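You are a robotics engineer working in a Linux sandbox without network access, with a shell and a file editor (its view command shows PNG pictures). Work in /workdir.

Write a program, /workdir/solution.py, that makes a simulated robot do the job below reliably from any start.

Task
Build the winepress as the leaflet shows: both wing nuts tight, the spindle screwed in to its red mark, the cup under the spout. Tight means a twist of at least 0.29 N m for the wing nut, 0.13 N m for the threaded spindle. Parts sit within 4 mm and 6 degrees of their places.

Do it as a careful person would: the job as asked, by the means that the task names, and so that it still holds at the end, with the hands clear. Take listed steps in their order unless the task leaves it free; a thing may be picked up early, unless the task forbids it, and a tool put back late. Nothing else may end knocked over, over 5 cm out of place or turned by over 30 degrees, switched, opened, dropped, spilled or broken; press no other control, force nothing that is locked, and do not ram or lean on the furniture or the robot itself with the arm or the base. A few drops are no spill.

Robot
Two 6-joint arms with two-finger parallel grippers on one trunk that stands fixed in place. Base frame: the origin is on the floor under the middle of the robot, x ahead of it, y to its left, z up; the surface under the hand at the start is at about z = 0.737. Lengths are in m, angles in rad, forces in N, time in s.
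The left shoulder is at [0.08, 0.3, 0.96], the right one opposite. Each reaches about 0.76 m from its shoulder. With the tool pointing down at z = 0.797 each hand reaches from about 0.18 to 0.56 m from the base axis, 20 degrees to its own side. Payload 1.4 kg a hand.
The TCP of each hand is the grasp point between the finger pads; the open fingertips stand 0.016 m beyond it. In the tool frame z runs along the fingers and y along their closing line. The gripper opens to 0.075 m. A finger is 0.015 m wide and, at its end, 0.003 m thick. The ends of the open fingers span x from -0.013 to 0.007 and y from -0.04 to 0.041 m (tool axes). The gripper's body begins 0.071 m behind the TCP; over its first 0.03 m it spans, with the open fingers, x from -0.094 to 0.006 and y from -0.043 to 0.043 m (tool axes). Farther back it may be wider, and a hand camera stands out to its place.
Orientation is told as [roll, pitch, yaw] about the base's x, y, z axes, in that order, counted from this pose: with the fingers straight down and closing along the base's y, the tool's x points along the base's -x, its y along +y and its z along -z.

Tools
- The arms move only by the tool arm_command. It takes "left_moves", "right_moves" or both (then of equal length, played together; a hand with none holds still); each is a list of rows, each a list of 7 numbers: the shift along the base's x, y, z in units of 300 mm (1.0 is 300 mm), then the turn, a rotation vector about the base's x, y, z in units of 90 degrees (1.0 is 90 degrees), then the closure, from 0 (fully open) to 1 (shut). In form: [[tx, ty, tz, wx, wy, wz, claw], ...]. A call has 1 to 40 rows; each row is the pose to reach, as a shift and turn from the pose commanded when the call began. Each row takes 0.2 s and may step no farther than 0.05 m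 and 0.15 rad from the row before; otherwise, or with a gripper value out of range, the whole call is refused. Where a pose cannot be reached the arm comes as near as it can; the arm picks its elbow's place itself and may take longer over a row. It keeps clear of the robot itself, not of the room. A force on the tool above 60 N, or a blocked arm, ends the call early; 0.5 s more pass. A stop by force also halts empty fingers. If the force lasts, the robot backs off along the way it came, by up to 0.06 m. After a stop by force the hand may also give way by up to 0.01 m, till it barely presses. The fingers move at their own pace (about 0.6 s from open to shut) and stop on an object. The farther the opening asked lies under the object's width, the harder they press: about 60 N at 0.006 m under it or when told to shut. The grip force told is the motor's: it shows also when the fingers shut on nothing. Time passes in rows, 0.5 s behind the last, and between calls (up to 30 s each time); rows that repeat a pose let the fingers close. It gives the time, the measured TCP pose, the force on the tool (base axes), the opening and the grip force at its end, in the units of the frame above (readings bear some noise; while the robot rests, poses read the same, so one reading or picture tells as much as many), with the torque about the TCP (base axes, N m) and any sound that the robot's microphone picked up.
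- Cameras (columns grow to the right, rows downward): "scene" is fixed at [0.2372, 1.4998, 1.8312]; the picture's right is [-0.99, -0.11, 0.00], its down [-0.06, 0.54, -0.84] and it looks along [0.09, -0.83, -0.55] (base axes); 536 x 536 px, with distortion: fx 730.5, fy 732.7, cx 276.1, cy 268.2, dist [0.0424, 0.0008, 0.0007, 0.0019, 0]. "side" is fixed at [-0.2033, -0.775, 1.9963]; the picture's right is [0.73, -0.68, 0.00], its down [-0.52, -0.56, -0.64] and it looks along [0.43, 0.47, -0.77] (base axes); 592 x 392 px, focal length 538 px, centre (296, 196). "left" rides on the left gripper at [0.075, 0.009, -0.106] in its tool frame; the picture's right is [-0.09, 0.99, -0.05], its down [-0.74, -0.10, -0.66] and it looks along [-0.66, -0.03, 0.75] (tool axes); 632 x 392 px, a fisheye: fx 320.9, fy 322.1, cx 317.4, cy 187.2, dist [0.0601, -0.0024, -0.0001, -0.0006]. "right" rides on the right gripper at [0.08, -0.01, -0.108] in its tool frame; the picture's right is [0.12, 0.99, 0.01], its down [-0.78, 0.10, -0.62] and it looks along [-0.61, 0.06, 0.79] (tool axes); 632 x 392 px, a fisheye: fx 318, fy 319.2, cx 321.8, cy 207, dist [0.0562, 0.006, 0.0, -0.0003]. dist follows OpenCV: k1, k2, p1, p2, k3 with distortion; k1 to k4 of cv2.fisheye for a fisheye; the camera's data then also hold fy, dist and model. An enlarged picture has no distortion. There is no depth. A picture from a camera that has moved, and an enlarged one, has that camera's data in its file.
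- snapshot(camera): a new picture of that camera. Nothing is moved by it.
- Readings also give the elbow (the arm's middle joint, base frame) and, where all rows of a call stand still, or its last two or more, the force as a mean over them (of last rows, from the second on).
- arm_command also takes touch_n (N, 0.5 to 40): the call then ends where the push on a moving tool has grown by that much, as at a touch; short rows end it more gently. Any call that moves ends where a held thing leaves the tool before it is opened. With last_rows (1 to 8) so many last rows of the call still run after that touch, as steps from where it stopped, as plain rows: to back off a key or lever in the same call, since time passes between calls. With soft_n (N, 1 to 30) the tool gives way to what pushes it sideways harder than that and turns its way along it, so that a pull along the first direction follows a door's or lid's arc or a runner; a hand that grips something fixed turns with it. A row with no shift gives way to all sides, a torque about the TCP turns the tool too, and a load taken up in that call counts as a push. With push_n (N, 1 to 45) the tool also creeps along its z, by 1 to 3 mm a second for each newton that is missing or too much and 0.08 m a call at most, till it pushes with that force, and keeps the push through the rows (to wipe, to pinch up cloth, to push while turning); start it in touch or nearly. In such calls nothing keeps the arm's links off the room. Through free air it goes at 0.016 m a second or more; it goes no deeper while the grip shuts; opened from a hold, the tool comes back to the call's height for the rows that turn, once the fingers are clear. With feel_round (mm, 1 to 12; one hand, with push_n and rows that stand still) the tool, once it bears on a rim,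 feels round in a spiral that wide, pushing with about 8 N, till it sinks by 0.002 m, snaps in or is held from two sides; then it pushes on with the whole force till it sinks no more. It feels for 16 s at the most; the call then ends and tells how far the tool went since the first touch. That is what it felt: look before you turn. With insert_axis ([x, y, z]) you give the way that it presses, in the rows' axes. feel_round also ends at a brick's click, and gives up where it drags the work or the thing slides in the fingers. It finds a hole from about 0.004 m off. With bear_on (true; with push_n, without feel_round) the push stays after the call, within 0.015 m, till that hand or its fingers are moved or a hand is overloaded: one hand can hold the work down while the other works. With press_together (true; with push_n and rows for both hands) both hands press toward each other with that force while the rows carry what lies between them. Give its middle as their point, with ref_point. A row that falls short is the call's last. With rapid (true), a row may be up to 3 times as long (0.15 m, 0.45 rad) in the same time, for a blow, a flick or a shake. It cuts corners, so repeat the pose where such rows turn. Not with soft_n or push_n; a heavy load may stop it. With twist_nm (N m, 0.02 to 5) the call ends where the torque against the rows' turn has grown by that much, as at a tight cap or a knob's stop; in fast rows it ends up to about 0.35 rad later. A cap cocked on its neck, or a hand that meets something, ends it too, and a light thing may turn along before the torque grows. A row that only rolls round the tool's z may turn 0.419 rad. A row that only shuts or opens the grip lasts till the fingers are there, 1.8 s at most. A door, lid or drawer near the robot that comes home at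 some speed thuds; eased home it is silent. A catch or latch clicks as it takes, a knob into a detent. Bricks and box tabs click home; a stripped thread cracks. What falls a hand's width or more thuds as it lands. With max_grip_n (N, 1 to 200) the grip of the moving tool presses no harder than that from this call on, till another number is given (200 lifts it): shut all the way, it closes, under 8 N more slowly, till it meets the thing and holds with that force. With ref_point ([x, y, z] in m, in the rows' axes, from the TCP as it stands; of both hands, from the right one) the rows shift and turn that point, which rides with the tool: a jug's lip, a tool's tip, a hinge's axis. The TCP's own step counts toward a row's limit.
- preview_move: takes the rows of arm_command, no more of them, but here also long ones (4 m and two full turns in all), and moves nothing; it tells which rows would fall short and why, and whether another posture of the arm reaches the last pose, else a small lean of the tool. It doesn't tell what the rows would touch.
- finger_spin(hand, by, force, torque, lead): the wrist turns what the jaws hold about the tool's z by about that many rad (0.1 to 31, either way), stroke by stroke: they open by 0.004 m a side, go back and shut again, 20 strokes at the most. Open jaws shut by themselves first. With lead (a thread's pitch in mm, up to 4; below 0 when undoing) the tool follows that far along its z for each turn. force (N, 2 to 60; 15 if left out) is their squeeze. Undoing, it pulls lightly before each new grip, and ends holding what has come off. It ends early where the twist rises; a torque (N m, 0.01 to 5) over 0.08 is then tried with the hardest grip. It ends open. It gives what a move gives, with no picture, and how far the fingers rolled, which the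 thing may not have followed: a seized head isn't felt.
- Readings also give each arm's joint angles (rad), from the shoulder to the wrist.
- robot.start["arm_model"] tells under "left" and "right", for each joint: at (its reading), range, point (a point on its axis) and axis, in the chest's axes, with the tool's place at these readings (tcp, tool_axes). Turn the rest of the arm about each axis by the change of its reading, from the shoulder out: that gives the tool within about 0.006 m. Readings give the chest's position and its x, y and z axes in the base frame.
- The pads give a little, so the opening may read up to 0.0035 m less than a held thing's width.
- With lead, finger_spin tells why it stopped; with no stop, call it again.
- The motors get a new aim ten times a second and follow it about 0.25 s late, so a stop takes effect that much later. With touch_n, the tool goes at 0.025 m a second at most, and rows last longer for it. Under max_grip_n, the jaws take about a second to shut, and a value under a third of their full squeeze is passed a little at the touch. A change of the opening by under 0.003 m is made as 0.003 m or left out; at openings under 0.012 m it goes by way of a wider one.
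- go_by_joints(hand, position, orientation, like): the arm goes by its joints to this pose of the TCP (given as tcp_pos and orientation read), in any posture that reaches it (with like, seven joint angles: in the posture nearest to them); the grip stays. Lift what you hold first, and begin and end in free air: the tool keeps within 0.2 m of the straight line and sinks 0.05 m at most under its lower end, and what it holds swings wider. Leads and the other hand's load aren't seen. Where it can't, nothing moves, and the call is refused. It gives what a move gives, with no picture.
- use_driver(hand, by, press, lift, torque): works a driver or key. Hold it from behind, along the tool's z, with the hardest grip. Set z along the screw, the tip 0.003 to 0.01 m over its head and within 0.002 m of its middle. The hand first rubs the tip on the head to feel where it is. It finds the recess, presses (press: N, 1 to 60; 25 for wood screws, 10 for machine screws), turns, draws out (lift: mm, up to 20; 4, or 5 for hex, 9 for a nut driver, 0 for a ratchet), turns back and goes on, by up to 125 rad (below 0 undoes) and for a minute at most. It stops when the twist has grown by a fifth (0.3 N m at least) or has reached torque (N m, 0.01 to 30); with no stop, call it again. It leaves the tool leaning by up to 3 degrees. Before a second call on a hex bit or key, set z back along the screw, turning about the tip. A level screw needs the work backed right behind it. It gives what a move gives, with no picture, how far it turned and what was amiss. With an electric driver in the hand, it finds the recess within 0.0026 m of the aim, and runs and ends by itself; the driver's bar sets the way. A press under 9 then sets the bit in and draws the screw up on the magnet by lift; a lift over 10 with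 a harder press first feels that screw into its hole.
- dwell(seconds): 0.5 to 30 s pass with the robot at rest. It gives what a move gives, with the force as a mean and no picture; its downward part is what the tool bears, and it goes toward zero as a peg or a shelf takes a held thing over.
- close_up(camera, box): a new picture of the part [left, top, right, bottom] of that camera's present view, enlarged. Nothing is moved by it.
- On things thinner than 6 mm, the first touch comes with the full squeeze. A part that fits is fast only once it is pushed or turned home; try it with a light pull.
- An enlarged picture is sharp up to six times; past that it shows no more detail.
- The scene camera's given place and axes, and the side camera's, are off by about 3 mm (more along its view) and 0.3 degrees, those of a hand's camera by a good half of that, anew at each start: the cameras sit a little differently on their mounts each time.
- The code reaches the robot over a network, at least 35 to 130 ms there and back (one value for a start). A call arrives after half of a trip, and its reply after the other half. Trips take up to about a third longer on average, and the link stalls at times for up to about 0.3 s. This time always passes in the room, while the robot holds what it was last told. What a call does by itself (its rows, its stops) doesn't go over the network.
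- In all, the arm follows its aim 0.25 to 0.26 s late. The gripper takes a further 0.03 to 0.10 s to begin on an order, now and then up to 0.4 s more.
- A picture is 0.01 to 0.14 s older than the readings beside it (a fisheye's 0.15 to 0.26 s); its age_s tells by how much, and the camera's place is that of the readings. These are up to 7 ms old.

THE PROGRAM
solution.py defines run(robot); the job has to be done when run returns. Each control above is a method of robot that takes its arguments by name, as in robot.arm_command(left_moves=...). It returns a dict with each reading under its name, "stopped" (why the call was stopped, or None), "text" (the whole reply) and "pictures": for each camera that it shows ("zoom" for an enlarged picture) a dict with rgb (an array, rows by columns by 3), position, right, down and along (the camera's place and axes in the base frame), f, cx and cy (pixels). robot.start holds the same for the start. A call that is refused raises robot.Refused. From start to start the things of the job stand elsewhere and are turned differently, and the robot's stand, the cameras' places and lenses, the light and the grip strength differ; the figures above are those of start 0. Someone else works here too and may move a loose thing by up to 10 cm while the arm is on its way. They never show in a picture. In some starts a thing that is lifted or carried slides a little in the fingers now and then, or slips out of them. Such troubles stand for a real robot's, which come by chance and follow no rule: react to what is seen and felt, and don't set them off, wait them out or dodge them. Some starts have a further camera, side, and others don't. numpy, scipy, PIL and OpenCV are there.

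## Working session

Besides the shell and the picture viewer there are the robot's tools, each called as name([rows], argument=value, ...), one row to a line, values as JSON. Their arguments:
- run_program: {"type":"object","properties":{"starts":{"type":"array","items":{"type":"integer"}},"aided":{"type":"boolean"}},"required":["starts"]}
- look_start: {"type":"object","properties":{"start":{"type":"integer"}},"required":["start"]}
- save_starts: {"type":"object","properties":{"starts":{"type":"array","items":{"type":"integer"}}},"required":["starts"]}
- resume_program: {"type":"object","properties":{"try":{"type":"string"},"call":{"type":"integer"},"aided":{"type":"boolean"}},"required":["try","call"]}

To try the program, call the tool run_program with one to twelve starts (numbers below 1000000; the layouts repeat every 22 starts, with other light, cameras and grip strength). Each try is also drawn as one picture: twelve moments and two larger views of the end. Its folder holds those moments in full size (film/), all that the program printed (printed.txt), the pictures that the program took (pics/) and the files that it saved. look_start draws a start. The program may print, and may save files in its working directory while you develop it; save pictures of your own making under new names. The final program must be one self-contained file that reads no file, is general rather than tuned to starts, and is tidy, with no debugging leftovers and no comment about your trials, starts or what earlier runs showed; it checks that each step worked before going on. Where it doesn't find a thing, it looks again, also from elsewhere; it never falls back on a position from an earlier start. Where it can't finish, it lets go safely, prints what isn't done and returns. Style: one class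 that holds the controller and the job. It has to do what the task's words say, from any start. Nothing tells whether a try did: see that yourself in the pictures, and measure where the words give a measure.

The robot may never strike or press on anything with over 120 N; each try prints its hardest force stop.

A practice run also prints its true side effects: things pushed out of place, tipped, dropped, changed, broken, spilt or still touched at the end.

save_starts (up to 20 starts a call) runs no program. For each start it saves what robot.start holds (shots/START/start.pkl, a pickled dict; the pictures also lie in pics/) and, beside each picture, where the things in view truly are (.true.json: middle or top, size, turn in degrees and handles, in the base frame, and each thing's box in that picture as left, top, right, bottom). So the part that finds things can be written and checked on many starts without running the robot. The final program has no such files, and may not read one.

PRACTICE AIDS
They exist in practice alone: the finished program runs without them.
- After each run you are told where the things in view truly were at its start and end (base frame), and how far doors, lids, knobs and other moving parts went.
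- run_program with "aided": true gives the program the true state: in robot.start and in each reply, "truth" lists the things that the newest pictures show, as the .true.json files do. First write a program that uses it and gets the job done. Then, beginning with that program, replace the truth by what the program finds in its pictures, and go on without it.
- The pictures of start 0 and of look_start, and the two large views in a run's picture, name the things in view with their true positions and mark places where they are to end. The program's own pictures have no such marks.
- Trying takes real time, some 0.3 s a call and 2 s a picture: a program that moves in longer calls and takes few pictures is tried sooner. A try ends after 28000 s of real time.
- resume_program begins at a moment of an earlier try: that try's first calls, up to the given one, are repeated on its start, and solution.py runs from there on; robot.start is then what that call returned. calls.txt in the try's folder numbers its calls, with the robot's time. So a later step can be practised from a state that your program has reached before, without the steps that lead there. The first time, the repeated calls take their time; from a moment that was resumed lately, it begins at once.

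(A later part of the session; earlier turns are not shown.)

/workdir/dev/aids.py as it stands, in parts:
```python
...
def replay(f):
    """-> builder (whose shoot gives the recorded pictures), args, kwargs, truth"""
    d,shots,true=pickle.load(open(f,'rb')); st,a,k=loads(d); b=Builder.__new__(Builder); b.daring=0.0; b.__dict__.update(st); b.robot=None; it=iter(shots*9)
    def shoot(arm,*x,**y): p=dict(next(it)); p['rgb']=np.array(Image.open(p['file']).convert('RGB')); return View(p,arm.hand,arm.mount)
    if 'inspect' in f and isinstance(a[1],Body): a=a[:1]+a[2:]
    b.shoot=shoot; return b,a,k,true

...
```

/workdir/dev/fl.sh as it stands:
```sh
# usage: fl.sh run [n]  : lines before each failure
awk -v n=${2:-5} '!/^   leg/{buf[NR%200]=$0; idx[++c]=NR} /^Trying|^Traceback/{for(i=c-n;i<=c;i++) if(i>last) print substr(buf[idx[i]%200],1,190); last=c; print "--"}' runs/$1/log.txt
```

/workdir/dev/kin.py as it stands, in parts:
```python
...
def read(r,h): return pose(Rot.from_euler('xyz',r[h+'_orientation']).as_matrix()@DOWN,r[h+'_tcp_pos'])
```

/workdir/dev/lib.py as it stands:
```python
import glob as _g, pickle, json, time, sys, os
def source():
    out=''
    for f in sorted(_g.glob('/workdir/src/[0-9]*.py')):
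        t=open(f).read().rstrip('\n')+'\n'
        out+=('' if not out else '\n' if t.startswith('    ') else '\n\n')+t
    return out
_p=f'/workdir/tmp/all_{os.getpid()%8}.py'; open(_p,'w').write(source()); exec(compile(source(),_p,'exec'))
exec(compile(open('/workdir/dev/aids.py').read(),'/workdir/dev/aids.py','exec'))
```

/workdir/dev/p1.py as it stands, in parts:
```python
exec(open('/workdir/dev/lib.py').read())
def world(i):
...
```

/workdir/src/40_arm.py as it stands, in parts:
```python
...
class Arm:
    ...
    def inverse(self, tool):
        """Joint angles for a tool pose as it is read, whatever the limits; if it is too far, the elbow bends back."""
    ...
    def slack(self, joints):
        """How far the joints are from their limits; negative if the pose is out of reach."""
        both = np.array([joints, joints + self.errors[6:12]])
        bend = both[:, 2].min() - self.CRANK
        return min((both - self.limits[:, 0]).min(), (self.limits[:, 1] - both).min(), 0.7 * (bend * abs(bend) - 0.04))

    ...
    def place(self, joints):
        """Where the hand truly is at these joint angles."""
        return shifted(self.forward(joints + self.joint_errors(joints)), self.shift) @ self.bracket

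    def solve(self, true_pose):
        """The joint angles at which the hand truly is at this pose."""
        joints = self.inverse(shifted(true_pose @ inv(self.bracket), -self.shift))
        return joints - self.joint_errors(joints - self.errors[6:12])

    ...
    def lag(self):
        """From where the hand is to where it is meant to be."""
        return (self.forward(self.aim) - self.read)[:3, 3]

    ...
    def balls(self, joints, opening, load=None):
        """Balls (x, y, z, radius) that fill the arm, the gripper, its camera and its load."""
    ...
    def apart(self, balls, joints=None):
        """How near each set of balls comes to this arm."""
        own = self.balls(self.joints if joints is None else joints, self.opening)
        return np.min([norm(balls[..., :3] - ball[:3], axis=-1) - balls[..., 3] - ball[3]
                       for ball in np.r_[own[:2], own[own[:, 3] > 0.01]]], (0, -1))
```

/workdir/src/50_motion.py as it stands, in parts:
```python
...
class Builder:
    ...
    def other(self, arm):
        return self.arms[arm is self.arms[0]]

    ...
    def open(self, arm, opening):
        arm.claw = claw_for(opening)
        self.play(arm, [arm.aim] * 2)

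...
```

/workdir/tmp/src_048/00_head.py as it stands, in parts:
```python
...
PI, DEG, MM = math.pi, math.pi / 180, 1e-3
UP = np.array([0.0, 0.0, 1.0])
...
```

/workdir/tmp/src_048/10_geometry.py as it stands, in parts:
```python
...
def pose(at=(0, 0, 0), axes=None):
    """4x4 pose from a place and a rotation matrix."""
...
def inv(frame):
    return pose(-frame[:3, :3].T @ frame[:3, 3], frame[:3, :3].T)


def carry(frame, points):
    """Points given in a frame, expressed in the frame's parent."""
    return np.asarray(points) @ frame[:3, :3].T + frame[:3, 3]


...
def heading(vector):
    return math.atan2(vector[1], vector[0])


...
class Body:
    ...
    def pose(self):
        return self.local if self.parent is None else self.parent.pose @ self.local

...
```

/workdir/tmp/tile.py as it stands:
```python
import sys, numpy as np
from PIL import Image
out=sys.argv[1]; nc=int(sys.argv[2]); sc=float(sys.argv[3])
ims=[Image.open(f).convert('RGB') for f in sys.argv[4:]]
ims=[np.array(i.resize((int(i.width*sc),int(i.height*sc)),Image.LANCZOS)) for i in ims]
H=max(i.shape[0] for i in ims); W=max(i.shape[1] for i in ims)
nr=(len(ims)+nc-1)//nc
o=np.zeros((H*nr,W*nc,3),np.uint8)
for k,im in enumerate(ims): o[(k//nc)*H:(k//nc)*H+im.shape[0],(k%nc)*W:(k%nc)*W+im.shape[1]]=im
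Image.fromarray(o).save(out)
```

run_program(starts=[29,30,32,39])

```text
start 29: the program ran to its end; ended at 2912 s after 2192 calls; force stops 0; side effects: none; picture: runs/049_start29/film.png
truly, at the start (base frame, m): slotted foot ring middle [0.698, -0.131, 0.752], turned 116.0 degrees; beech stave middle [0.378, 0.499, 0.786], turned -171.0 degrees; beech stave middle [0.385, 0.454, 0.786], turned -171.0 degrees; beech stave middle [0.392, 0.41, 0.786], turned -171.0 degrees; beech stave middle [0.399, 0.365, 0.786], turned -171.0 degrees; beech stave middle [0.407, 0.321, 0.786], turned -171.0 degrees; beech stave middle [0.437, 0.508, 0.786], turned -171.0 degrees; beech stave middle [0.445, 0.464, 0.786], turned -171.0 degrees; beech stave middle [0.452, 0.419, 0.786], turned -171.0 degrees; beech stave middle [0.459, 0.375, 0.786], turned -171.0 degrees; beech stave middle [0.466, 0.33, 0.786], turned -171.0 degrees; grooved top ring middle [0.65, 0.408, 0.751], turned 103.0 degrees; pressing plate middle [0.417, 0.664, 0.773], turned -32.0 degrees; cross beam middle [0.486, -0.137, 0.755], turned 80.0 degrees; juice cup middle [0.369, 0.053, 0.764], turned -137.0 degrees; wing nut middle [0.399, -0.24, 0.75], turned -24.0 degrees
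truly, at the end (base frame, m): slotted foot ring middle [0.55, 0.121, 0.814], turned 95.0 degrees; beech stave middle [0.494, 0.116, 0.846], turned 95.0 degrees; beech stave middle [0.502, 0.15, 0.846], turned -121.0 degrees; beech stave middle [0.592, 0.158, 0.846], turned 131.0 degrees; beech stave middle [0.508, 0.084, 0.846], turned 131.0 degrees; beech stave middle [0.528, 0.173, 0.846], turned -157.0 degrees; beech stave middle [0.598, 0.092, 0.846], turned 59.0 degrees; beech stave middle [0.572, 0.07, 0.846], turned -157.0 degrees; beech stave middle [0.606, 0.126, 0.846], turned 95.0 degrees; beech stave middle [0.537, 0.067, 0.846], turned 167.0 degrees; beech stave middle [0.562, 0.176, 0.846], turned 167.0 degrees; grooved top ring middle [0.55, 0.122, 0.882], turned 75.0 degrees; pressing plate middle [0.549, 0.123, 0.835], turned -125.0 degrees; cross beam middle [0.55, 0.121, 0.942], turned 95.0 degrees; juice cup middle [0.429, 0.111, 0.776], turned -101.0 degrees; wing nut middle [0.557, 0.03, 0.955], turned -86.0 degrees
last: look over the finished press @1123 left arm was stopped on its way. @1641 wing nut does not get tight. real 4337

start 30: the program ran to its end; ended at 2552 s after 1788 calls; force stops 0; side effects: none; picture: runs/049_start30/film.png
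truly, at the start (base frame, m): slotted foot ring middle [0.75, -0.341, 0.743], turned 86.0 degrees; beech stave middle [0.405, 0.436, 0.78], turned 177.0 degrees; beech stave middle [0.403, 0.388, 0.78], turned 177.0 degrees; beech stave middle [0.401, 0.34, 0.78], turned 177.0 degrees; beech stave middle [0.399, 0.292, 0.78], turned 177.0 degrees; beech stave middle [0.396, 0.244, 0.78], turned 178.0 degrees; beech stave middle [0.469, 0.433, 0.78], turned 177.0 degrees; beech stave middle [0.467, 0.385, 0.78], turned 177.0 degrees; beech stave middle [0.465, 0.337, 0.78], turned 177.0 degrees; beech stave middle [0.463, 0.289, 0.78], turned 177.0 degrees; beech stave middle [0.46, 0.241, 0.78], turned 177.0 degrees; grooved top ring middle [0.719, 0.282, 0.742], turned -173.0 degrees; pressing plate middle [0.598, 0.447, 0.765], turned 42.0 degrees; cross beam middle [0.528, -0.212, 0.746], turned -176.0 degrees; juice cup middle [0.387, 0.021, 0.756], turned 98.0 degrees; wing nut middle [0.466, -0.47, 0.74], turned -131.0 degrees
truly, at the end (base frame, m): slotted foot ring middle [0.603, 0.026, 0.809], turned 93.0 degrees; beech stave middle [0.552, 0.058, 0.844], turned 57.0 degrees; beech stave middle [0.653, -0.007, 0.844], turned 57.0 degrees; beech stave middle [0.543, 0.023, 0.844], turned 93.0 degrees; beech stave middle [0.649, 0.063, 0.844], turned 129.0 degrees; beech stave middle [0.662, 0.028, 0.844], turned 93.0 degrees; beech stave middle [0.624, -0.03, 0.844], turned -159.0 degrees; beech stave middle [0.619, 0.083, 0.844], turned 165.0 degrees; beech stave middle [0.582, 0.082, 0.844], turned -159.0 degrees; beech stave middle [0.587, -0.032, 0.844], turned 165.0 degrees; beech stave middle [0.556, -0.012, 0.844], turned 130.0 degrees;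 grooved top ring middle [0.602, 0.026, 0.882], turned 164.0 degrees; pressing plate middle [0.604, 0.025, 0.832], turned -14.0 degrees; cross beam middle [0.601, 0.028, 0.946], turned -87.0 degrees; juice cup middle [0.472, 0.019, 0.769], turned 62.0 degrees; wing nut middle [0.606, -0.072, 0.96], turned -131.0 degrees
last: look over the finished press @35 foot ring sits askew in fingers. @1084 wing nut slipped out of fingers. @1124 wing nut slipped out of fingers. real 3963

start 32: the program ran to its end; ended at 2124 s after 1475 calls; force stops 0; side effects: none; picture: runs/049_start32/film.png
truly, at the start (base frame, m): slotted foot ring middle [0.756, 0.197, 0.739], turned 0.0 degrees; beech stave middle [0.43, 0.362, 0.774], turned 21.0 degrees; beech stave middle [0.447, 0.321, 0.774], turned -157.0 degrees; beech stave middle [0.464, 0.28, 0.774], turned -157.0 degrees; beech stave middle [0.481, 0.239, 0.774], turned 21.0 degrees; beech stave middle [0.498, 0.198, 0.774], turned -157.0 degrees; beech stave middle [0.485, 0.385, 0.774], turned -157.0 degrees; beech stave middle [0.502, 0.344, 0.774], turned -157.0 degrees; beech stave middle [0.519, 0.303, 0.774], turned -157.0 degrees; beech stave middle [0.536, 0.262, 0.774], turned -157.0 degrees; beech stave middle [0.553, 0.221, 0.774], turned -157.0 degrees; grooved top ring middle [0.733, -0.255, 0.738], turned 28.0 degrees; pressing plate middle [0.734, 0.393, 0.76], turned 23.0 degrees; cross beam middle [0.572, -0.258, 0.742], turned -91.0 degrees; juice cup middle [0.464, -0.168, 0.751], turned 95.0 degrees; wing nut middle [0.527, -0.463, 0.738], turned 28.0 degrees
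truly, at the end (base frame, m): slotted foot ring middle [0.618, 0.0, 0.801], turned 87.0 degrees; beech stave middle [0.563, 0.003, 0.833], turned 87.0 degrees; beech stave middle [0.571, -0.03, 0.833], turned 123.0 degrees; beech stave middle [0.673, -0.003, 0.833], turned -93.0 degrees; beech stave middle [0.603, 0.054, 0.833], turned 15.0 degrees; beech stave middle [0.575, 0.035, 0.833], turned -129.0 degrees; beech stave middle [0.632, -0.053, 0.833], turned -165.0 degrees; beech stave middle [0.665, 0.03, 0.833], turned 123.0 degrees; beech stave middle [0.661, -0.035, 0.833], turned -128.0 degrees; beech stave middle [0.638, 0.052, 0.833], turned 159.0 degrees; beech stave middle [0.598, -0.052, 0.833], turned 160.0 degrees; grooved top ring middle [0.618, 0.001, 0.868], turned 17.0 degrees; pressing plate middle [0.617, -0.001, 0.822], turned -38.0 degrees; cross beam middle [0.617, 0.001, 0.927], turned -92.0 degrees; juice cup middle [0.464, -0.168, 0.751], turned 95.0 degrees; wing nut middle [0.822, -0.345, 0.737], turned 110.0 degrees
last: tighten the left wing nut @626 top ring is not where it was. @1279 wing nut slipped out of fingers. @1326 wing nut is no longer seen on its @1356 no way to take wing nut to its pl @1386 no way to take wing nut to its pl @1415 no way to take wing nut to its pl @1445 no way to take wing nut to its pl @1475 no way to take wing nut to its pl real 3215

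start 39: the program ran to its end; ended at 3096 s after 2122 calls; force stops 0; side effects: none; picture: runs/049_start39/film.png
truly, at the start (base frame, m): slotted foot ring middle [0.641, -0.329, 0.747], turned -149.0 degrees; beech stave middle [0.364, 0.352, 0.784], turned 175.0 degrees; beech stave middle [0.36, 0.304, 0.784], turned 175.0 degrees; beech stave middle [0.356, 0.256, 0.784], turned -7.0 degrees; beech stave middle [0.352, 0.207, 0.784], turned 175.0 degrees; beech stave middle [0.348, 0.159, 0.784], turned 175.0 degrees; beech stave middle [0.429, 0.347, 0.784], turned 175.0 degrees; beech stave middle [0.425, 0.299, 0.784], turned 175.0 degrees; beech stave middle [0.421, 0.25, 0.784], turned 175.0 degrees; beech stave middle [0.417, 0.202, 0.784], turned 175.0 degrees; beech stave middle [0.413, 0.153, 0.784], turned 176.0 degrees; grooved top ring middle [0.607, 0.171, 0.746], turned 39.0 degrees; pressing plate middle [0.533, 0.406, 0.77], turned 59.0 degrees; cross beam middle [0.491, -0.358, 0.75], turned -97.0 degrees; juice cup middle [0.725, -0.144, 0.76], turned -112.0 degrees; wing nut middle [0.446, -0.243, 0.744], turned -5.0 degrees
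truly, at the end (base frame, m): slotted foot ring middle [0.543, -0.068, 0.814], turned -86.0 degrees; beech stave middle [0.521, -0.012, 0.849], turned -158.0 degrees; beech stave middle [0.498, -0.108, 0.849], turned 130.0 degrees; beech stave middle [0.483, -0.073, 0.849], turned -86.0 degrees; beech stave middle [0.492, -0.037, 0.849], turned 59.0 degrees; beech stave middle [0.595, -0.1, 0.849], turned 58.0 degrees; beech stave middle [0.566, -0.124, 0.849], turned 22.0 degrees; beech stave middle [0.558, -0.009, 0.849], turned 167.0 degrees; beech stave middle [0.529, -0.127, 0.849], turned 167.0 degrees; beech stave middle [0.589, -0.029, 0.849], turned 130.0 degrees; beech stave middle [0.604, -0.064, 0.849], turned 94.0 degrees; grooved top ring middle [0.543, -0.067, 0.887], turned 49.0 degrees; pressing plate middle [0.543, -0.068, 0.837], turned 6.0 degrees; cross beam middle [0.544, -0.068, 0.952], turned -85.0 degrees; juice cup middle [0.414, -0.079, 0.773], turned -113.0 degrees; wing nut middle [0.537, 0.031, 0.966], turned 65.0 degrees
last: look over the finished press @489 right arm was stopped on its way. @523 right arm was stopped on its way. @557 right arm was stopped on its way. @1281 wing nut is not where it was. @1412 right arm was stopped on its way. real 4632
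```

```bash
cd /workdir
grep -v "^   leg" runs/049_start32/log.txt | awk '/## tighten the left wing nut/,/call 1356/' | cut -c1-170 | head -70; bash dev/fl.sh 049_start32 8 | head -9 | cut -c1-200
```

```text
## tighten the left wing nut real 2543: call 1214 t=1608.1
wing nut 1.42 0 [0.525, -0.465, 0.734]; plan wing nut -; 2.3 right 90 120 0;
  look1221 r[-0.9 0.2 -1.1|-0.0 -0.2 0.0] wing[-2.2 0.1 -0.1|0.0 -0.6 -0.1] 64/64
  look1223 r[-0.1 0.3 -0.6|-0.1 0.0 0.0] wing[-0.1 -0.1 1.3|0.0 -0.3 -0.0] 70/70
closed 40.1 41.2 [-0.0 -0.5 -5.4|-0.1 0.1 0.2]
  look1229 r[0.0 0.0 0.0|0.0 0.0 0.0] wing[-0.2 0.5 -0.2|-1.1 0.2 -0.2] 71/71
in hand [0.4 -0.2 -4.8|0.3 1.1 0.2]
  look1232 r[-0.2 1.4 0.4|-0.2 -0.1 -0.2] wing[-0.1 0.0 0.0|0.0 -0.1 -0.1] 70/64
wing nut 1.31 0 [0.486, -0.422, 0.734]; plan wing nut 1.3 right 90 96 0; -;
  look1244 r[0.1 -0.8 -1.9|0.1 -0.2 0.2] wing[-0.5 0.0 0.1|0.0 -1.0 -0.1] 56/58
  look1246 r[1.0 -0.0 -0.6|-0.0 0.1 -0.0] wing[-0.1 -0.0 0.2|0.0 1.1 0.2] 59/61
closed 39.9 41.2 [0.1 -0.2 -6.1|-0.5 -0.1 -0.0]
  look1252 r[0.0 0.0 0.0|0.0 0.0 0.0] wing[-0.2 0.5 -0.8|-0.4 -2.5 9.2] 70/70
in hand [0.2 -2.7 -5.0|-9.3 0.2 -1.6]
  look1258 r[-1.2 2.4 -0.1|-0.5 0.0 -0.3] wing[-0.3 -0.8 -0.9|1.2 -0.7 1.6] 60/55
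line up [2.3 0.7 -10.2|-1.0 1.0 -2.1]
  look1261 r[-0.2 -0.5 -0.4|0.2 0.0 0.1] wing[0.0 -0.2 -0.2|0.3 -0.4 0.3] 60/55
line up [-0.6 1.1 0.3|-0.3 0.5 0.1]
  look1267 r[1.5 1.2 0.3|-0.1 0.2 0.1] wing[0.1 0.5 0.1|1.2 -0.3 0.5] 60/55
line up [0.9 -0.6 1.4|-1.0 0.1 -0.8]
  look1270 r[-0.0 -0.7 -0.3|0.2 -0.0 0.0] wing[-0.1 -0.6 -0.2|-1.2 0.1 0.2] 60/55
line up [-0.7 0.6 0.3|0.9 -0.3 -0.0]
seek [2.1 0.6 -2.7|0.4 -0.2 -0.2] [ 0.4 -0.5  1.2]
  look1274 r[-0.6 -0.9 -0.3|0.2 -0.1 -0.1] wing[-0.0 0.2 -0.6|2.0 -0.2 1.7] 60/56
seek [-0.0 -0.6 -4.3|2.3 -0.5 1.5] [-4.3 -0.5  1.3]
  look1277 r[-0.2 -0.4 -0.3|0.1 -0.0 0.1] wing[-0.0 -0.2 -0.3|1.2 -0.3 0.7] 60/56
seat [0.1 -0.7 1.6|2.4 -0.6 0.0]
  [1278 stopped in row 10 (right hand): the held thing left the tool; =m]
Trying to tighten the right wing nut: the wing nut slipped out of the fingers.
## FAIL: call 1279 t=1698.1
65 62 65 63 63 58 63 69 66 59 62 70 62 62 61 block 1.63 0 [0.416, -0.401, 0.745]; wing nut 1.08 0.0 [0.613, -0.091, 0.941]; spindle 1.32 0 [0.404, -0.278, 0.735]; cup 1.5
sweep right 70 -39 81
  look1310 r[1.4 0.7 -0.3|-0.2 0.4 0.1] wing[0.0 0.0 1.9|-0.0 0.0 -1.1] 61/57
  look1314 r[-4.0 -5.1 2.9|0.3 -0.1 -0.7] wing[-0.0 -0.0 0.4|0.1 -0.1 29.4] 44/52 54/56
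stroke 8.8 56.4 0
  look1318 r[2.9 2.6 -1.7|-0.4 0.6 -0.0] wing[0.0 -0.0 -0.0|0.0 -0.0 -0.0] 64/61
stroke 8.8 15.5 -50 5
  [1323 heard: thud, thud]
  look1326 r[-0.1 -1.5 -0.3|0.1 -0.0 -0.4] wing[0.0 0.0 -0.8|-0.0 0.0 3.3] 17/50 18/49 20/50 21/43 20/44 16/43 20/43 20/44
Trying to tighten the right wing nut: the wing nut is no longer seen on its thread.
## FAIL: call 1326 t=1800.9
63 61 66 67 65 65 63 58 70 64 63 68 62 56 61 block 1.59 0 [0.417, -0.401, 0.745]; wing nut 1.29 0.35 [0.817, -0.345, 0.734]; spindle 1.31 0 [0.405, -0.279, 0.735]; cup 1.
wing nut 1.28 0 [0.82, -0.345, 0.734]; plan wing nut -; -;
Trying to tighten the right wing nut: no way to take the wing nut to its place.
## FAIL: call 1356 t=1865.0
  look592 l[-1.7 0.3 -0.5|-0.0 -0.2 -0.1] stav[0.0 -0.6 -0.1|-0.4 -0.1 0.3] 60/63
seat [0.2 0.2 0.0|-0.3 0.1 0.0]
  look597 l[1.3 1.2 2.1|-0.1 0.1 -0.0] stav[-0.3 0.2 0.3|0.3 -0.1 0.4] 61/63
seat [0.0 0.2 0.3|0.1 0.2 -0.0]
## set stave 10 real 1285: call 597 t=758.6
61 58 61 56 58 59 62 64 69 56 62 top ring 1.56 0 [0.73, -0.257, 0.734]; beam 1.57 0 [0.569, -0.26, 0.739]; plate 1.46 0 [0.734, 0.392, 0.756]; block 1.63 0 [0.416, -0.401, 0.745]; wing nut 1
plan top ring 2.4 right -90 43 1.5; -;
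  look626 r[-0.2 -1.7 -0.7|0.2 -0.1 0.2] top [1.4 -1.6 -0.0|0.0 0.0 -0.0] 5/37 5/37 5/37
Trying to set the top ring: the top ring is not where it was.
```

```bash
cd /workdir/runs/049_start32; python3 ../../tmp/tile.py ../../tmp/m1.png 2 0.55 look1277.jpg look1310.jpg look1314.jpg look1318.jpg look1252.jpg look626.jpg
```

```text
(no output)
```

View /workdir/tmp/m1.png

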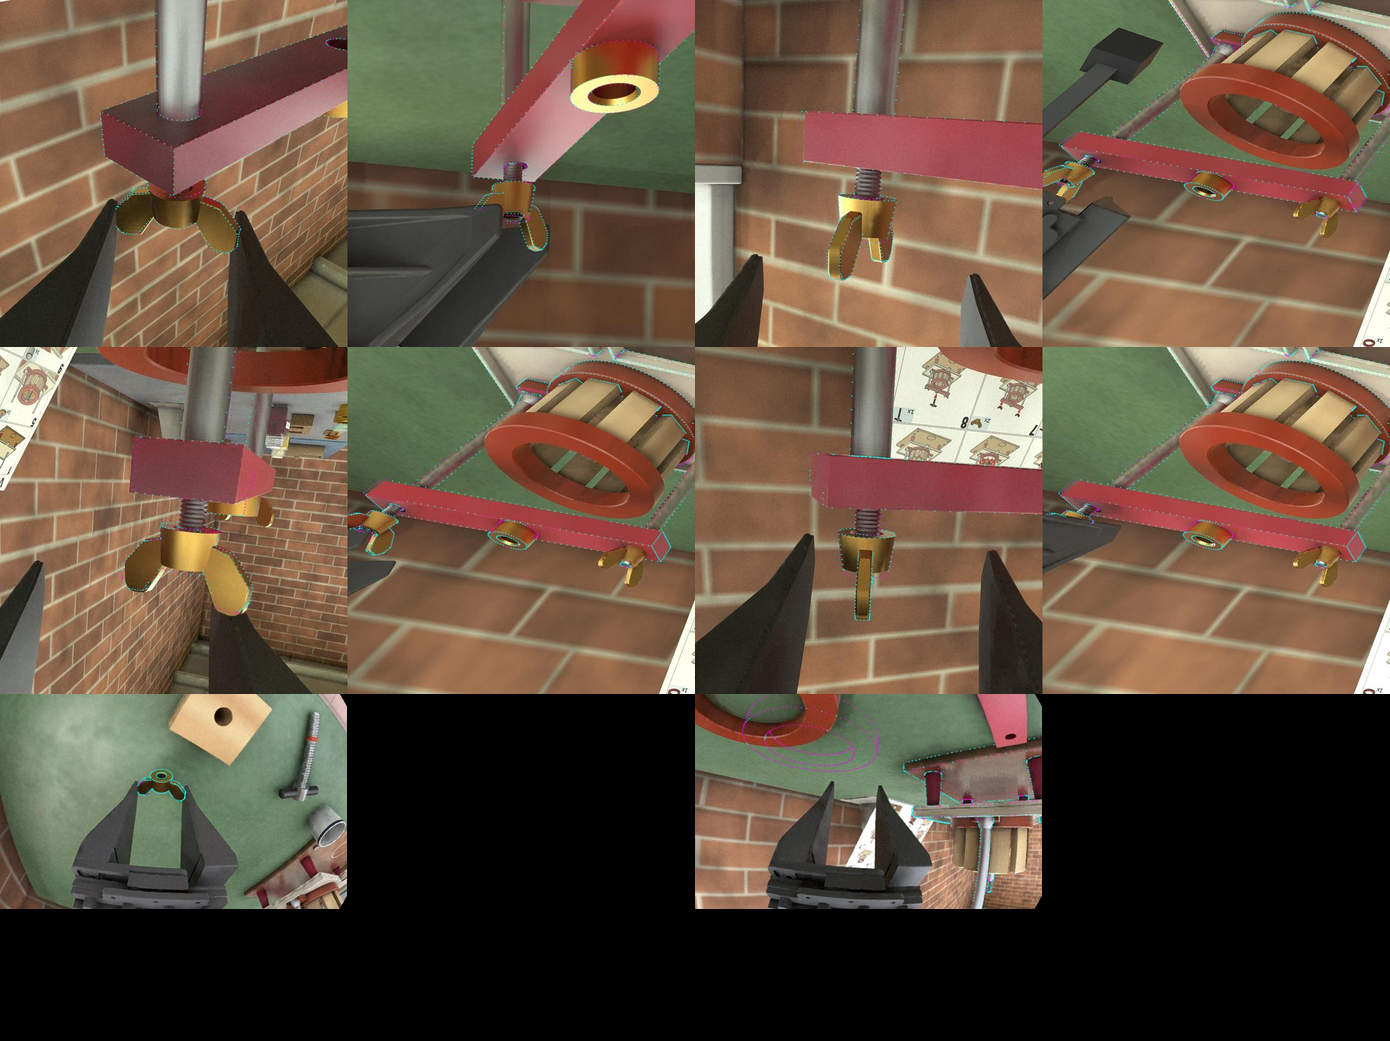

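```bash
cd /workdir && cat > tmp/a2.py <<'E'
import glob,re
for f in sorted(glob.glob('runs/04[34789]_start*/log.txt')):
    L=[l for l in open(f).read().split('\n') if not l.startswith(('   leg','  look'))]; out=[]
    for k,l in enumerate(L):
        if 'plan wing nut' in l:
            p=l[l.index('plan wing nut')+14:]; c=h=''; res='ok'
            for m in L[k+1:]:
                if 'plan ' in m or m.startswith(('sweep',)): break
                v=re.findall(r'-?\d+\.\d*',m)
                if m.startswith('closed'): c='%.1f'%(float(v[0])-float(v[1]))
                if m.startswith('in hand'): h=f'x{v[0]} z{v[2]} tw{v[3]} pv{v[4]}'
                if m.startswith('Trying'): res=m.split(': ')[1][4:]; break
            print(f[5:16],p,c,h,res)
E
python3 tmp/a2.py | cut -c1-150; for r in 049_start29 049_start39; do echo == $r; bash dev/fl.sh $r 4 | cut -c1-210; done
```

```text
043_start24 1.6 right 90 72 0; -; -1.3 x-0.4 z-5.2 tw3.9 pv-7.6 ok
043_start37 -; 7.6 right 22 40 0; -27.7 x1.4 z-3.6 tw0.1 pv0.1 ok
043_start37 2.3 right 90 80 0; -; -1.3 x0.4 z-1.1 tw-1.5 pv-10.2 ok
043_start37 -; 2.7 right 90 120 0; -1.0 x-0.0 z-3.4 tw-0.7 pv0.1 ok
043_start37 1.3 right 90 88 0; -; -1.3 x2.7 z-4.5 tw6.6 pv-6.6 ok
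043_start44 -; 3.3 right 90 0 0; -0.8 x0.1 z-5.6 tw0.1 pv-0.3 ok
043_start44 -; 3.1 right 90 88 0; -1.0 x0.9 z-1.3 tw0.5 pv-7.9 ok
043_start44 1.3 right 90 72 0; -; -1.2 x-0.6 z-4.3 tw4.3 pv-5.2 ok
043_start44 2.4 right 90 88 0; -; -0.8 x-1.1 z-4.3 tw-0.2 pv-1.0 ok
044_start23 -; 4.7 right 90 32 0; -0.8 x1.9 z-3.7 tw0.2 pv0.1 ok
044_start23 1.3 left 90 96 0; -; -1.1 x0.2 z-4.8 tw-9.9 pv-0.2 ok
044_start23 -; 3.3 right 0 18 0; -28.7 x-2.2 z-4.6 tw-0.2 pv-0.8 wing nut is not seen from nearby.
044_start25 -; 3.4 right 90 18 0; -1.1 x-0.2 z-4.7 tw-0.1 pv-0.3 ok
044_start25 1.2 right 90 64 0; -; -1.1 x0.0 z-3.5 tw2.7 pv-6.8 ok
044_start25 -; 3.5 right 90 40 0; -0.9 x0.4 z-5.4 tw-0.2 pv0.1 ok
044_start25 1.2 right 90 72 0; -; -1.1 x3.3 z-4.1 tw6.6 pv-9.6 wing nut slipped out of the fingers.
044_start26 1.8 left 90 96 0; -; -0.9 x-0.9 z-4.0 tw1.6 pv0.9 ok
044_start26 -; 3.5 right 90 40 0; -1.2 x0.7 z-3.7 tw0.0 pv-0.1 ok
044_start26 1.6 right 90 96 0; -; -0.9 x0.5 z-1.4 tw-0.3 pv-3.1 ok
044_start31 -; 6.0 right 270 40 0; -0.9 x0.7 z-5.0 tw0.2 pv0.2 ok
044_start31 2.6 left 90 88 0; -; -0.9 x0.6 z-1.3 tw-1.3 pv-2.7 ok
044_start31 -; 3.7 right 0 32 0; -26.9 x-0.9 z-2.8 tw0.3 pv-0.4 ok
044_start31 1.5 right 90 96 0; -; -0.9 x-0.1 z-2.1 tw1.5 pv-1.3 ok
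048_start28 2.3 right 90 80 0; -; -1.0 x-1.8 z-1.3 tw1.5 pv-6.9 ok
048_start28 1.7 right 90 96 0; -; -1.0 x0.1 z-5.2 tw1.2 pv-0.2 ok
048_start30 -; 3.9 right 90 18 0; -1.1 x-0.3 z-4.6 tw-0.0 pv-0.5 ok
048_start30 1.9 left 90 88 0; -; -1.1 x-1.9 z-1.9 tw-0.8 pv-3.5 ok
048_start30 -; 3.4 right 90 18 0; -1.1 x1.1 z-4.6 tw0.0 pv0.0 ok
048_start30 1.2 right 90 72 0; -; -1.5 x0.8 z-5.5 tw9.4 pv-7.3 wing nut's thread does not take.
048_start45 -; 4.6 right 90 32 0; -1.1 x1.7 z-4.6 tw0.2 pv0.0 ok
048_start45 1.4 left 90 72 0; -; -1.1 x0.8 z-4.9 tw1.4 pv-8.2 ok
048_start45 -; 3.6 right 0 18 0; -16.6 x-0.2 z-5.4 tw0.0 pv-0.0 wing nut slipped out of the fingers.
048_start45 -; 2.9 right 90 136 0; -0.9 x2.0 z-3.7 tw-0.9 pv-0.5 ok
048_start45 1.2 right 90 88 0; -; -1.5 x2.0 z-5.3 tw7.5 pv0.7 ok
049_start29 2.4 left 90 96 0; -; -1.3 x1.6 z-3.6 tw-10.0 pv-1.4 ok
049_start29 -; 2.9 right 0 18 0; -9.7 x0.5 z-6.5 tw-0.1 pv-0.1 ok
049_start29 1.2 right 90 96 0; -; -1.3 x-0.4 z-4.7 tw10.3 pv0.3 ok
049_start30 -; 4.5 left 90 46 0; -1.1 x3.1 z-3.7 tw-0.1 pv0.3 ok
049_start30 1.5 left 90 88 0; -; -1.5 x-0.3 z-3.9 tw-9.2 pv-0.2 ok
049_start30 -; 3.5 right 90 18 0; -1.1 x1.5 z-5.6 tw0.1 pv-0.0 ok
049_start30 1.3 right 90 72 0; -; -1.9 x2.9 z-6.2 tw-2.5 pv-8.5 wing nut slipped out of the fingers.
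049_start30 1.0 right 90 64 0; -; -1.1 x-1.2 z-4.1 tw1.8 pv-2.1 wing nut slipped out of the fingers.
049_start32 1.4 left 90 80 0; -; -1.3 x-0.4 z-1.9 tw-4.9 pv-7.4 ok
049_start32 -; 2.3 right 90 120 0; -1.1 x0.4 z-4.8 tw0.3 pv1.1 ok
049_start32 1.3 right 90 96 0; -; -1.3 x0.2 z-5.0 tw-9.3 pv0.2 wing nut slipped out of the fingers.
049_start32 -; -;   ay to take the wing nut to its place.
049_start32 -; -;   ay to take the wing nut to its place.
049_start32 -; -;   ay to take the wing nut to its place.
049_start32 -; -;   ay to take the wing nut to its place.
049_start32 -; -;   ay to take the wing nut to its place.
049_start39 2.9 right 90 80 0; -; -1.1 x-0.4 z-1.6 tw0.3 pv-7.2 ok
049_start39 -; 3.5 right 0 0 0; -14.7 x-0.3 z-6.6 tw-0.0 pv-0.5 ok
049_start39 2.5 right 90 80 0; -;   wing nut is not where it was.
049_start39 4.1 right 90 80 0; 3.1 right 90 0 0; -1.3 x-2.0 z-5.6 tw0.2 pv-0.7 ok
049_start39 1.3 right 90 72 0; -; -0.8 x2.9 z-5.0 tw0.6 pv-8.0 right arm was stopped on its way.
== 049_start29
stroke -0.4 56.7 0
  look1116 l[0.1 2.7 3.0|-0.5 0.1 -0.3] wing[0.0 -0.1 0.3|0.1 0.0 3.4] 54/67
stroke -0.1 16.4 -5 51 63
  [1123 left hand out of reach, approached as far as the arm can: row 3 (row 3: the arm would meet the other arm; short by 0.01 m and 0.0 rad)]
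Trying to tighten the left wing nut: the left arm was stopped on its way.
--
  look1631 r[0.7 -0.5 -1.4|0.0 0.1 0.1] wing[0.0 0.1 0.4|-0.0 -0.0 73.4] 38/60 59/62
stroke 3.2 56.9 0
  look1635 r[2.7 2.0 -0.7|-0.5 0.3 0.4] wing[0.0 -0.0 0.1|0.0 0.0 2.9] 60/62
stroke 3.3 40.7 -76 8 8
Trying to tighten the right wing nut: the wing nut does not get tight.
--
== 049_start39
  [487 right hand out of reach, approached as far as the arm can: row 4 (row 4: the arm would meet the robot's body; short by 0.01 m and 0.0 rad)]
travel: the right arm was stopped on its way
  [489 right hand out of reach, approached as far as the arm can: row 4 (row 4: the arm would meet the robot's body; short by 0.011 m and 0.0 rad)]
travel: the right arm was stopped on its way
Trying to set stave 9: the right arm was stopped on its way.
--
  [521 right hand out of reach, approached as far as the arm can: row 4 (row 4: the arm would meet the robot's body; short by 0.008 m and 0.0 rad)]
travel: the right arm was stopped on its way
  [523 right hand out of reach, approached as far as the arm can: row 4 (row 4: the arm would meet the robot's body; short by 0.007 m and 0.0 rad)]
travel: the right arm was stopped on its way
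Trying to set stave 9: the right arm was stopped on its way.
--
  [555 right hand out of reach, approached as far as the arm can: row 4 (row 4: the arm would meet the robot's body; short by 0.01 m and 0.0 rad)]
travel: the right arm was stopped on its way
  [557 right hand out of reach, approached as far as the arm can: row 4 (row 4: the arm would meet the robot's body; short by 0.01 m and 0.0 rad)]
travel: the right arm was stopped on its way
Trying to set stave 9: the right arm was stopped on its way.
--
in hand [-0.3 0.1 -6.6|-0.0 -0.5 -0.0]
  look1268 r[-0.5 -0.4 -0.5|-0.1 -0.2 0.5] 64/64
wing nut 1.16 0.04 [0.365, -0.303, 0.742]; plan wing nut 2.5 right 90 80 0; -;
  look1281 r[0.7 -0.3 -0.2|0.1 0.2 0.0] wing[-3.3 -0.8 1.8|0.0 -2.3 -1.1] 42/42 41/41 41/41
Trying to tighten the right wing nut: the wing nut is not where it was.
--
seat [-0.2 -1.0 1.9|0.3 -0.6 0.0]
  look1408 r[3.5 0.7 0.8|0.1 0.2 -0.1] wing[0.4 -0.1 0.2|-0.3 0.7 0.0] 57/54
thread -93 1.9 [ 2.6 -2.5 -8.1]
  [1412 right hand out of reach, approached as far as the arm can: row 3 (row 3: the arm would meet the other arm; short by 0.003 m and 0.0 rad)]
Trying to tighten the right wing nut: the right arm was stopped on its way.
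--
```

```bash
cd /workdir && grep -v "^   leg" runs/049_start29/log.txt | awk '/## tighten the left wing nut/,/call 1641/' | awk '/^sweep/,0' | cut -c1-150 | sed 's/r\[[^]]*\]//' | sed -n '1,24p;70,96p'; echo; grep -v "^   leg" runs/049_start29/log.txt | awk '/call 1641/,/## tighten the right/' | grep -v "^  look" | cut -c1-60 | tr '\n' ';' | cut -c1-900; echo; bash dev/fl.sh 049_start30 7 | tail -18 | cut -c1-170
```

```text
sweep right 70 -26 94
  look1242  wing[-0.0 -0.0 2.3|0.0 -0.0 -2.6] 67/63
  look1246  wing[-0.0 -0.0 0.4|0.0 0.0 12.7] 67/63
stroke 8.1 15.3 -92 6 4
  look1255  wing[-0.0 0.0 -0.2|-0.0 0.0 4.3] 61/61
stroke 7.6 40.7 -94 8 7
  look1264  wing[-0.0 -0.0 0.1|0.0 -0.0 3.6] 51/57
stroke 7.4 14.9 -94 9 9
  look1273  wing[-0.0 0.0 0.1|0.0 -0.0 18.3] 57/60
stroke 7.2 56.5 0
  look1277  wing[-0.0 -0.0 -0.4|0.0 -0.0 2.3] 32/55 60/61
stroke 6.8 40.7 -109 2 9
  look1286  wing[-0.0 -0.0 0.0|-0.0 0.0 -6.4] 67/64
stroke 6.4 16.0 -84 3 11
  look1295  wing[-0.0 -0.0 -0.1|-0.0 -0.0 -0.4] 62/65
stroke 6.1 40.9 -91 5 10
  look1303  wing[0.0 0.0 0.1|-0.0 -0.0 -2.5] 64/64
stroke 5.8 15.3 -88 5 11
  look1312  wing[-0.0 0.0 -0.1|0.0 -0.0 -0.5] 63/64
stroke 5.4 40.7 -90 4 12
  look1321  wing[-0.0 -0.0 0.1|0.0 0.0 34.1] 41/61 40/61 40/61 64/57
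stroke 5.2 56.7 0
  look1325  wing[0.0 0.0 2.1|-0.0 0.0 0.3] 58/60
stroke 7.2 4.0 0
stroke 3.9 56.9 0
  look1470  wing[0.0 0.0 -0.1|0.0 0.0 -4.3] 63/65
stroke 3.8 40.9 -32 11
  look1478  wing[0.0 -0.0 0.2|0.0 0.0 57.2] 44/62 39/62 8/50 39/54 63/57
stroke 4.0 56.9 0
  look1482  wing[0.0 0.0 -0.1|-0.0 0.0 -2.9] 59/63
stroke 3.8 40.9 -54 4
  look1490  wing[-0.0 -0.0 0.1|-0.0 0.0 57.4] 41/61 40/60 0/47 38/53 64/56
stroke 3.8 56.9 0
  look1494  wing[0.0 0.0 0.0|-0.0 0.0 -4.4] 60/64
stroke 3.8 40.5 -52 3
  look1502  wing[-0.0 -0.0 0.2|-0.0 0.0 63.7] 38/60 2/47 10/43 39/54 61/56
stroke 3.8 56.7 0
  look1506  wing[-0.0 0.0 0.1|-0.0 0.0 -2.9] 61/65
stroke 3.9 40.9 -59 11 12
  look1515  wing[0.0 -0.0 0.2|0.0 0.0 53.1] 45/62 43/62 42/62 44/55 64/57
stroke 3.9 56.9 0
  look1519  wing[-0.0 0.0 -0.3|-0.0 -0.0 -4.0] 61/63
stroke 3.6 40.9 -50 5
  look1527  wing[-0.0 0.0 0.3|-0.0 0.0 54.2] 36/61 36/61 42/62 41/54 65/57
stroke 3.8 56.9 0
  look1531  wing[-0.0 0.0 0.1|-0.0 -0.0 -3.3] 62/63
stroke 3.8 40.9 -50 5
  look1539  wing[-0.0 0.0 0.0|-0.0 0.0 46.9] 42/63 41/63 41/63 43/56 66/58
stroke 3.7 56.9 0
  look1543  wing[0.0 0.0 0.3|0.0 0.0 -0.5] 61/64
stroke 4.0 40.9 -45 8

## FAIL: call 1641 t=2143.4;66 61 72 61 57 60 51 72 63 62 56 68 64 65 61 58 block 1.64 0;stroke 3.4 14.9 -97 2 7;stroke 3.1 40.9 -97 6 9;stroke 2.8 56.9 0;stroke 2.6 16.0 -117 0 9 7;stroke 2.3 40.7 -88 4 5;stroke 2.4 56.7 0;stroke 2.0 16.4 -117 13 9 6 7 4 4 4 1 8 9 10 11;stroke 1.7 40.7 -87 5 4 4 8 5 7 10 5 8;stroke 1.8 56.7 0;stroke 1.4 40.9 -24 10 5 8;stroke 1.7 56.9 0;stroke 1.3 40.7 -38 6 10 6 10;stroke 1.8 56.7 0;stroke 1.8 16.4 -118 7 6 6 5 7 2 1 8 11 6 8 10;stroke 1.0 40.7 -89 7 7 2 8 3 4 7 7 11;stroke 1.1 56.7 0;  [1831 stopped in row 2 (right hand): the held thing left t;stroke 1.4 4.2 0;stroke 0.8 16.6 -120 10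 7 7 0 2 9 11 8 5 7 8 8;stroke 0.2 40.7 -88 1 3 5 3 4 9 9 11 9;stroke 0.1 56.7 0;stroke -0.4 16.2 -114 3 5 8 3 4 2 6 9 7 9 9 4;stroke -0.6 40.7 -47 5 -2 16 31 45 54;stroke -0.6 40.7 -4 57;## tighten the right wing nut real 3734: call 1910 t=2522.0;

  look1076 r[-0.6 1.7 0.1|-0.3 -0.1 0.0] wing[0.1 -0.7 -0.3|-1.0 -0.7 0.6] 59/58
seek [0.5 0.1 -3.5|-0.6 -1.4 0.3] [ 0.5 -1.5 -1.5]
  look1079 r[0.4 -1.6 -0.2|0.3 0.1 -0.2] wing[0.0 -0.3 -0.1|-0.9 -0.0 0.9] 60/57
seek [0.6 -0.5 -5.1|-1.6 -1.0 2.3] [ 3.4  1.4 -0.5]
  look1082 r[-0.7 -0.4 -0.0|0.1 -0.1 0.0] wing[-0.3 -0.9 0.2|-1.8 0.6 -0.3] 61/58
seat [0.3 -0.3 1.0|-1.5 0.3 0.0]
  [1083 stopped in row 16 (right hand): the held thing left the tool; =m]
Trying to tighten the right wing nut: the wing nut slipped out of the fingers.
--
  look1117 r[0.3 -0.9 0.5|0.2 -0.0 0.5] wing[-0.0 -2.5 -0.1|-0.1 -0.2 2.6] 60/59
  look1119 r[-0.3 1.5 0.1|-0.4 -0.1 0.3] wing[0.6 -0.7 0.1|-0.0 0.0 -0.1] 62/63
closed 43.3 44.4 [-4.4 0.8 -7.4|0.0 -0.2 0.3]
  look1123 r[0.0 0.0 0.0|0.0 0.0 0.0] wing[1.0 1.8 -4.1|1.7 -0.5 -1.7] 71/71
in hand [-1.2 0.5 -4.1|1.8 -2.1 0.4]
  [1124 stopped in row 3 (right hand): the held thing left the tool; =m]
travel: the wing nut slipped out of the fingers
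Trying to tighten the right wing nut: the wing nut slipped out of the fingers.
--
```

```bash
cd /workdir && cat > tmp/a1.py <<'E'
exec(open('/workdir/dev/lib.py').read())
for run,ns in (('049_start29',(1242,1246,1255,1264,1273,1277,1312,1321,1325,1470,1478,1482,1490,1494,1116)),('049_start39',(1408,))):
  for n in ns:
    b,a,kw,_=replay(f'runs/{run}/rec/inspect{n}.pkl'); arm=a[0]; r=lambda x:(np.array(x)*1e3).round().astype(int).tolist()
    print(n,round(heading(arm.hand.pose[:3,2])/DEG),'q',r(arm.joints),'cmd-q',r(arm.inverse(arm.command)-arm.joints),'droop',r(arm.droop),'lag',r(arm.lag@arm.read[:3,:3]),'slack %.2f'%arm.slack(arm.aim), 'apart',r(b.other(arm).apart(arm.balls(arm.joints,arm.opening))))
    if n in (1116,1408):
        o=b.other(arm); q=arm.solve(arm.hand.pose@pose(-0.02*UP)); A=arm.balls(q,0.06); B=o.balls(o.joints,o.opening); D=norm(A[:,None,:3]-B[:,:3],axis=-1)-A[:,None,3]-B[:,3]; i,j=np.unravel_index(D.argmin(),D.shape)
        print('   ',r(D.min()),i-len(A),j-len(B),r(carry(inv(arm.place(q)),A[i,:3])),r(carry(inv(o.hand.pose),B[j,:3])),r(o.opening),r(o.hand.at),r(arm.place(q)[:3,3]))
E
python3 tmp/a1.py | cut -c1-230; grep -B6 -m1 "robot's body" runs/049_start39/log.txt | cut -c1-150; grep -h "would meet" runs/04[3489]*/log.txt | sed 's/.*would meet//; s/;.*//' | sort | uniq -c; sed -n 100,131p src/20_parts.py
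```

```text
1242 -27 q [869, 971, 696, 871, 1137, 876] cmd-q [2, -6, -18, 25, -15, 10] droop [-2, 3, 23, -39, 8, -8] lag [2, 1, 0] slack 0.11 apart 279
1246 53 q [469, 525, 1631, -241, -443, -216] cmd-q [2, -3, -14, 46, -24, -18] droop [-2, 3, 23, -39, 8, -8] lag [2, 2, -1] slack 0.90 apart 442
1255 63 q [417, 582, 1536, -151, -656, -323] cmd-q [4, -3, -16, 58, -28, -29] droop [-4, 6, 16, -35, 5, 4] lag [1, 4, 0] slack 0.68 apart 452
1264 63 q [415, 584, 1532, -141, -664, -338] cmd-q [4, -2, -17, 59, -26, -26] droop [-4, 6, 19, -43, 3, 10] lag [1, 4, 0] slack 0.67 apart 453
1273 64 q [416, 587, 1533, -142, -669, -340] cmd-q [2, -2, -17, 61, -31, -27] droop [-4, 6, 14, -38, 5, 8] lag [1, 3, 0] slack 0.66 apart 453
1277 82 q [359, 742, 1222, 205, -1001, -599] cmd-q [4, 6, -31, 86, -20, -42] droop [-4, 6, 14, -38, 5, 8] lag [3, 3, 1] slack 0.34 apart 458
1312 64 q [412, 579, 1554, -152, -684, -351] cmd-q [3, -5, -15, 62, -28, -27] droop [-5, 9, 10, -34, -2, 9] lag [0, 4, 0] slack 0.64 apart 455
1321 64 q [409, 577, 1560, -161, -685, -344] cmd-q [5, -3, -19, 67, -26, -28] droop [-3, 9, 12, -36, 3, 7] lag [1, 5, 1] slack 0.65 apart 457
1325 100 q [330, 1185, 464, 1046, -1206, -1092] cmd-q [4, 47, -104, 169, -9, -32] droop [-3, 9, 12, -36, 3, 7] lag [-36, -4, -11] slack -0.15 apart 472
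1470 13 q [712, 521, 1672, -272, 439, 117] cmd-q [-2, 11, -16, 33, 43, 29] droop [-1, -5, 7, 0, -16, -8] lag [2, -5, 0] slack 0.87 apart 377
1478 63 q [413, 583, 1552, -153, -657, -334] cmd-q [-2, 6, -7, 29, -23, -14] droop [1, -7, 15, -14, -22, -14] lag [0, 7, -1] slack 0.65 apart 457
1482 32 q [598, 480, 1741, -318, 10, -48] cmd-q [0, -4, 0, -13, 46, 28] droop [1, -7, 15, -14, -22, -14] lag [-1, -3, -2] slack 1.20 apart 422
1490 62 q [418, 567, 1573, -180, -633, -327] cmd-q [-1, 6, -3, 24, -21, -11] droop [1, 0, 7, -1, -22, -7] lag [4, 7, 0] slack 0.68 apart 456
1494 32 q [601, 470, 1755, -336, 27, -48] cmd-q [1, -2, -7, -7, 51, 29] droop [1, 0, 7, -1, -22, -7] lag [1, -2, 0] slack 1.20 apart 421
1116 53 q [-490, 584, 1418, 731, -1204, -1119] cmd-q [1, 6, -21, 41, -11, -21] droop [0, 0, 18, -26, 3, 5] lag [1, 0, 1] slack 0.14 apart 18
    -4 -2 -75 [-64, -57, -165] [-17, -4, 0] 3 [476, -1, 1066] [525, 189, 968]
1408 -56 q [580, 849, 847, 1337, 1236, 1506] cmd-q [0, -5, -28, 54, 6, 14] droop [-2, 9, 21, -36, -3, 5] lag [-1, 0, 1] slack 0.12 apart 18
    -2 -2 -100 [-43, 59, -165] [-5, 4, 15] 4 [481, 55, 1084] [534, -145, 991]
  look481 l[0.6 -0.6 1.0|0.1 0.0 0.1] stav[-0.4 0.4 -0.3|-0.4 -0.1 0.3] 58/61
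seat [0.6 0.2 -0.3|-0.0 -0.3 -0.0]
## set stave 8 real 1070: call 481 t=627.0
plan stave 2.2 right 0 64 0; -;
   leg [-0.04 -1.39 -2.71]
   leg [ 5.04 -3.43 -0.41]
  [485 right hand out of reach, approached as far as the arm can: row 4 (row 4: the arm would meet the robot's body; short by 0.011 m and 0.0 rad)]
      2  the other arm
      9  the robot's body
          (-66, -94, 6, 4, 26)]


def finger_solids(opening, sections=FINGER):
    solids = []
    for side in (1, -1):
        cuts = [rectangle((x0, x1), (side * (opening / 2 + inner), side * (opening / 2 + outer)))
                for _, x0, x1, inner, outer in sections]
        solids += [Solid("dark", cuts[k + 1], cuts[k], sections[k + 1][0], sections[k][0], rims=(False, k == 0))
                   for k in range(len(sections) - 1)]
    return solids


@functools.lru_cache(None)
def gripper_shape(opening):
    return Shape(finger_solids(opening) + [box("dark", (-94, 6), 43, (-87, -66)),
                                           rod("dark", 29, (-200, -87), pose((-44, 0, 0)))])


@functools.lru_cache(None)
def gripper_balls(opening):
    """Balls (x, y, z, radius; in metres) that fill the gripper."""
    balls, sections = [], np.array(FINGER[::-1])
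    for z in (14.6, 10.5, 6, 0, -8, -18, -32, -52):
        x0, x1, inner, outer = [np.interp(z, sections[:, 0], column) for column in sections[:, 1:].T]
        radius = (outer - inner) / 2
        balls += [(x, side * (opening / 2 + inner + radius), z, radius)
                  for x in np.linspace(x0 + radius, x1 - radius, 4) for side in (1, -1)]
    balls += [(-85, side * (opening / 2 + 13), -64, 11) for side in (1, -1)]
    balls += [(x, y, -76, 14) for x in (-82, -56, -30, -6) for y in (-31, 0, 31)]
    balls += [(-44, 0, z, 32) for z in (-105, -140, -175)] + [(-78, 0, -100, 17)]
    return np.array(balls) * MM
```

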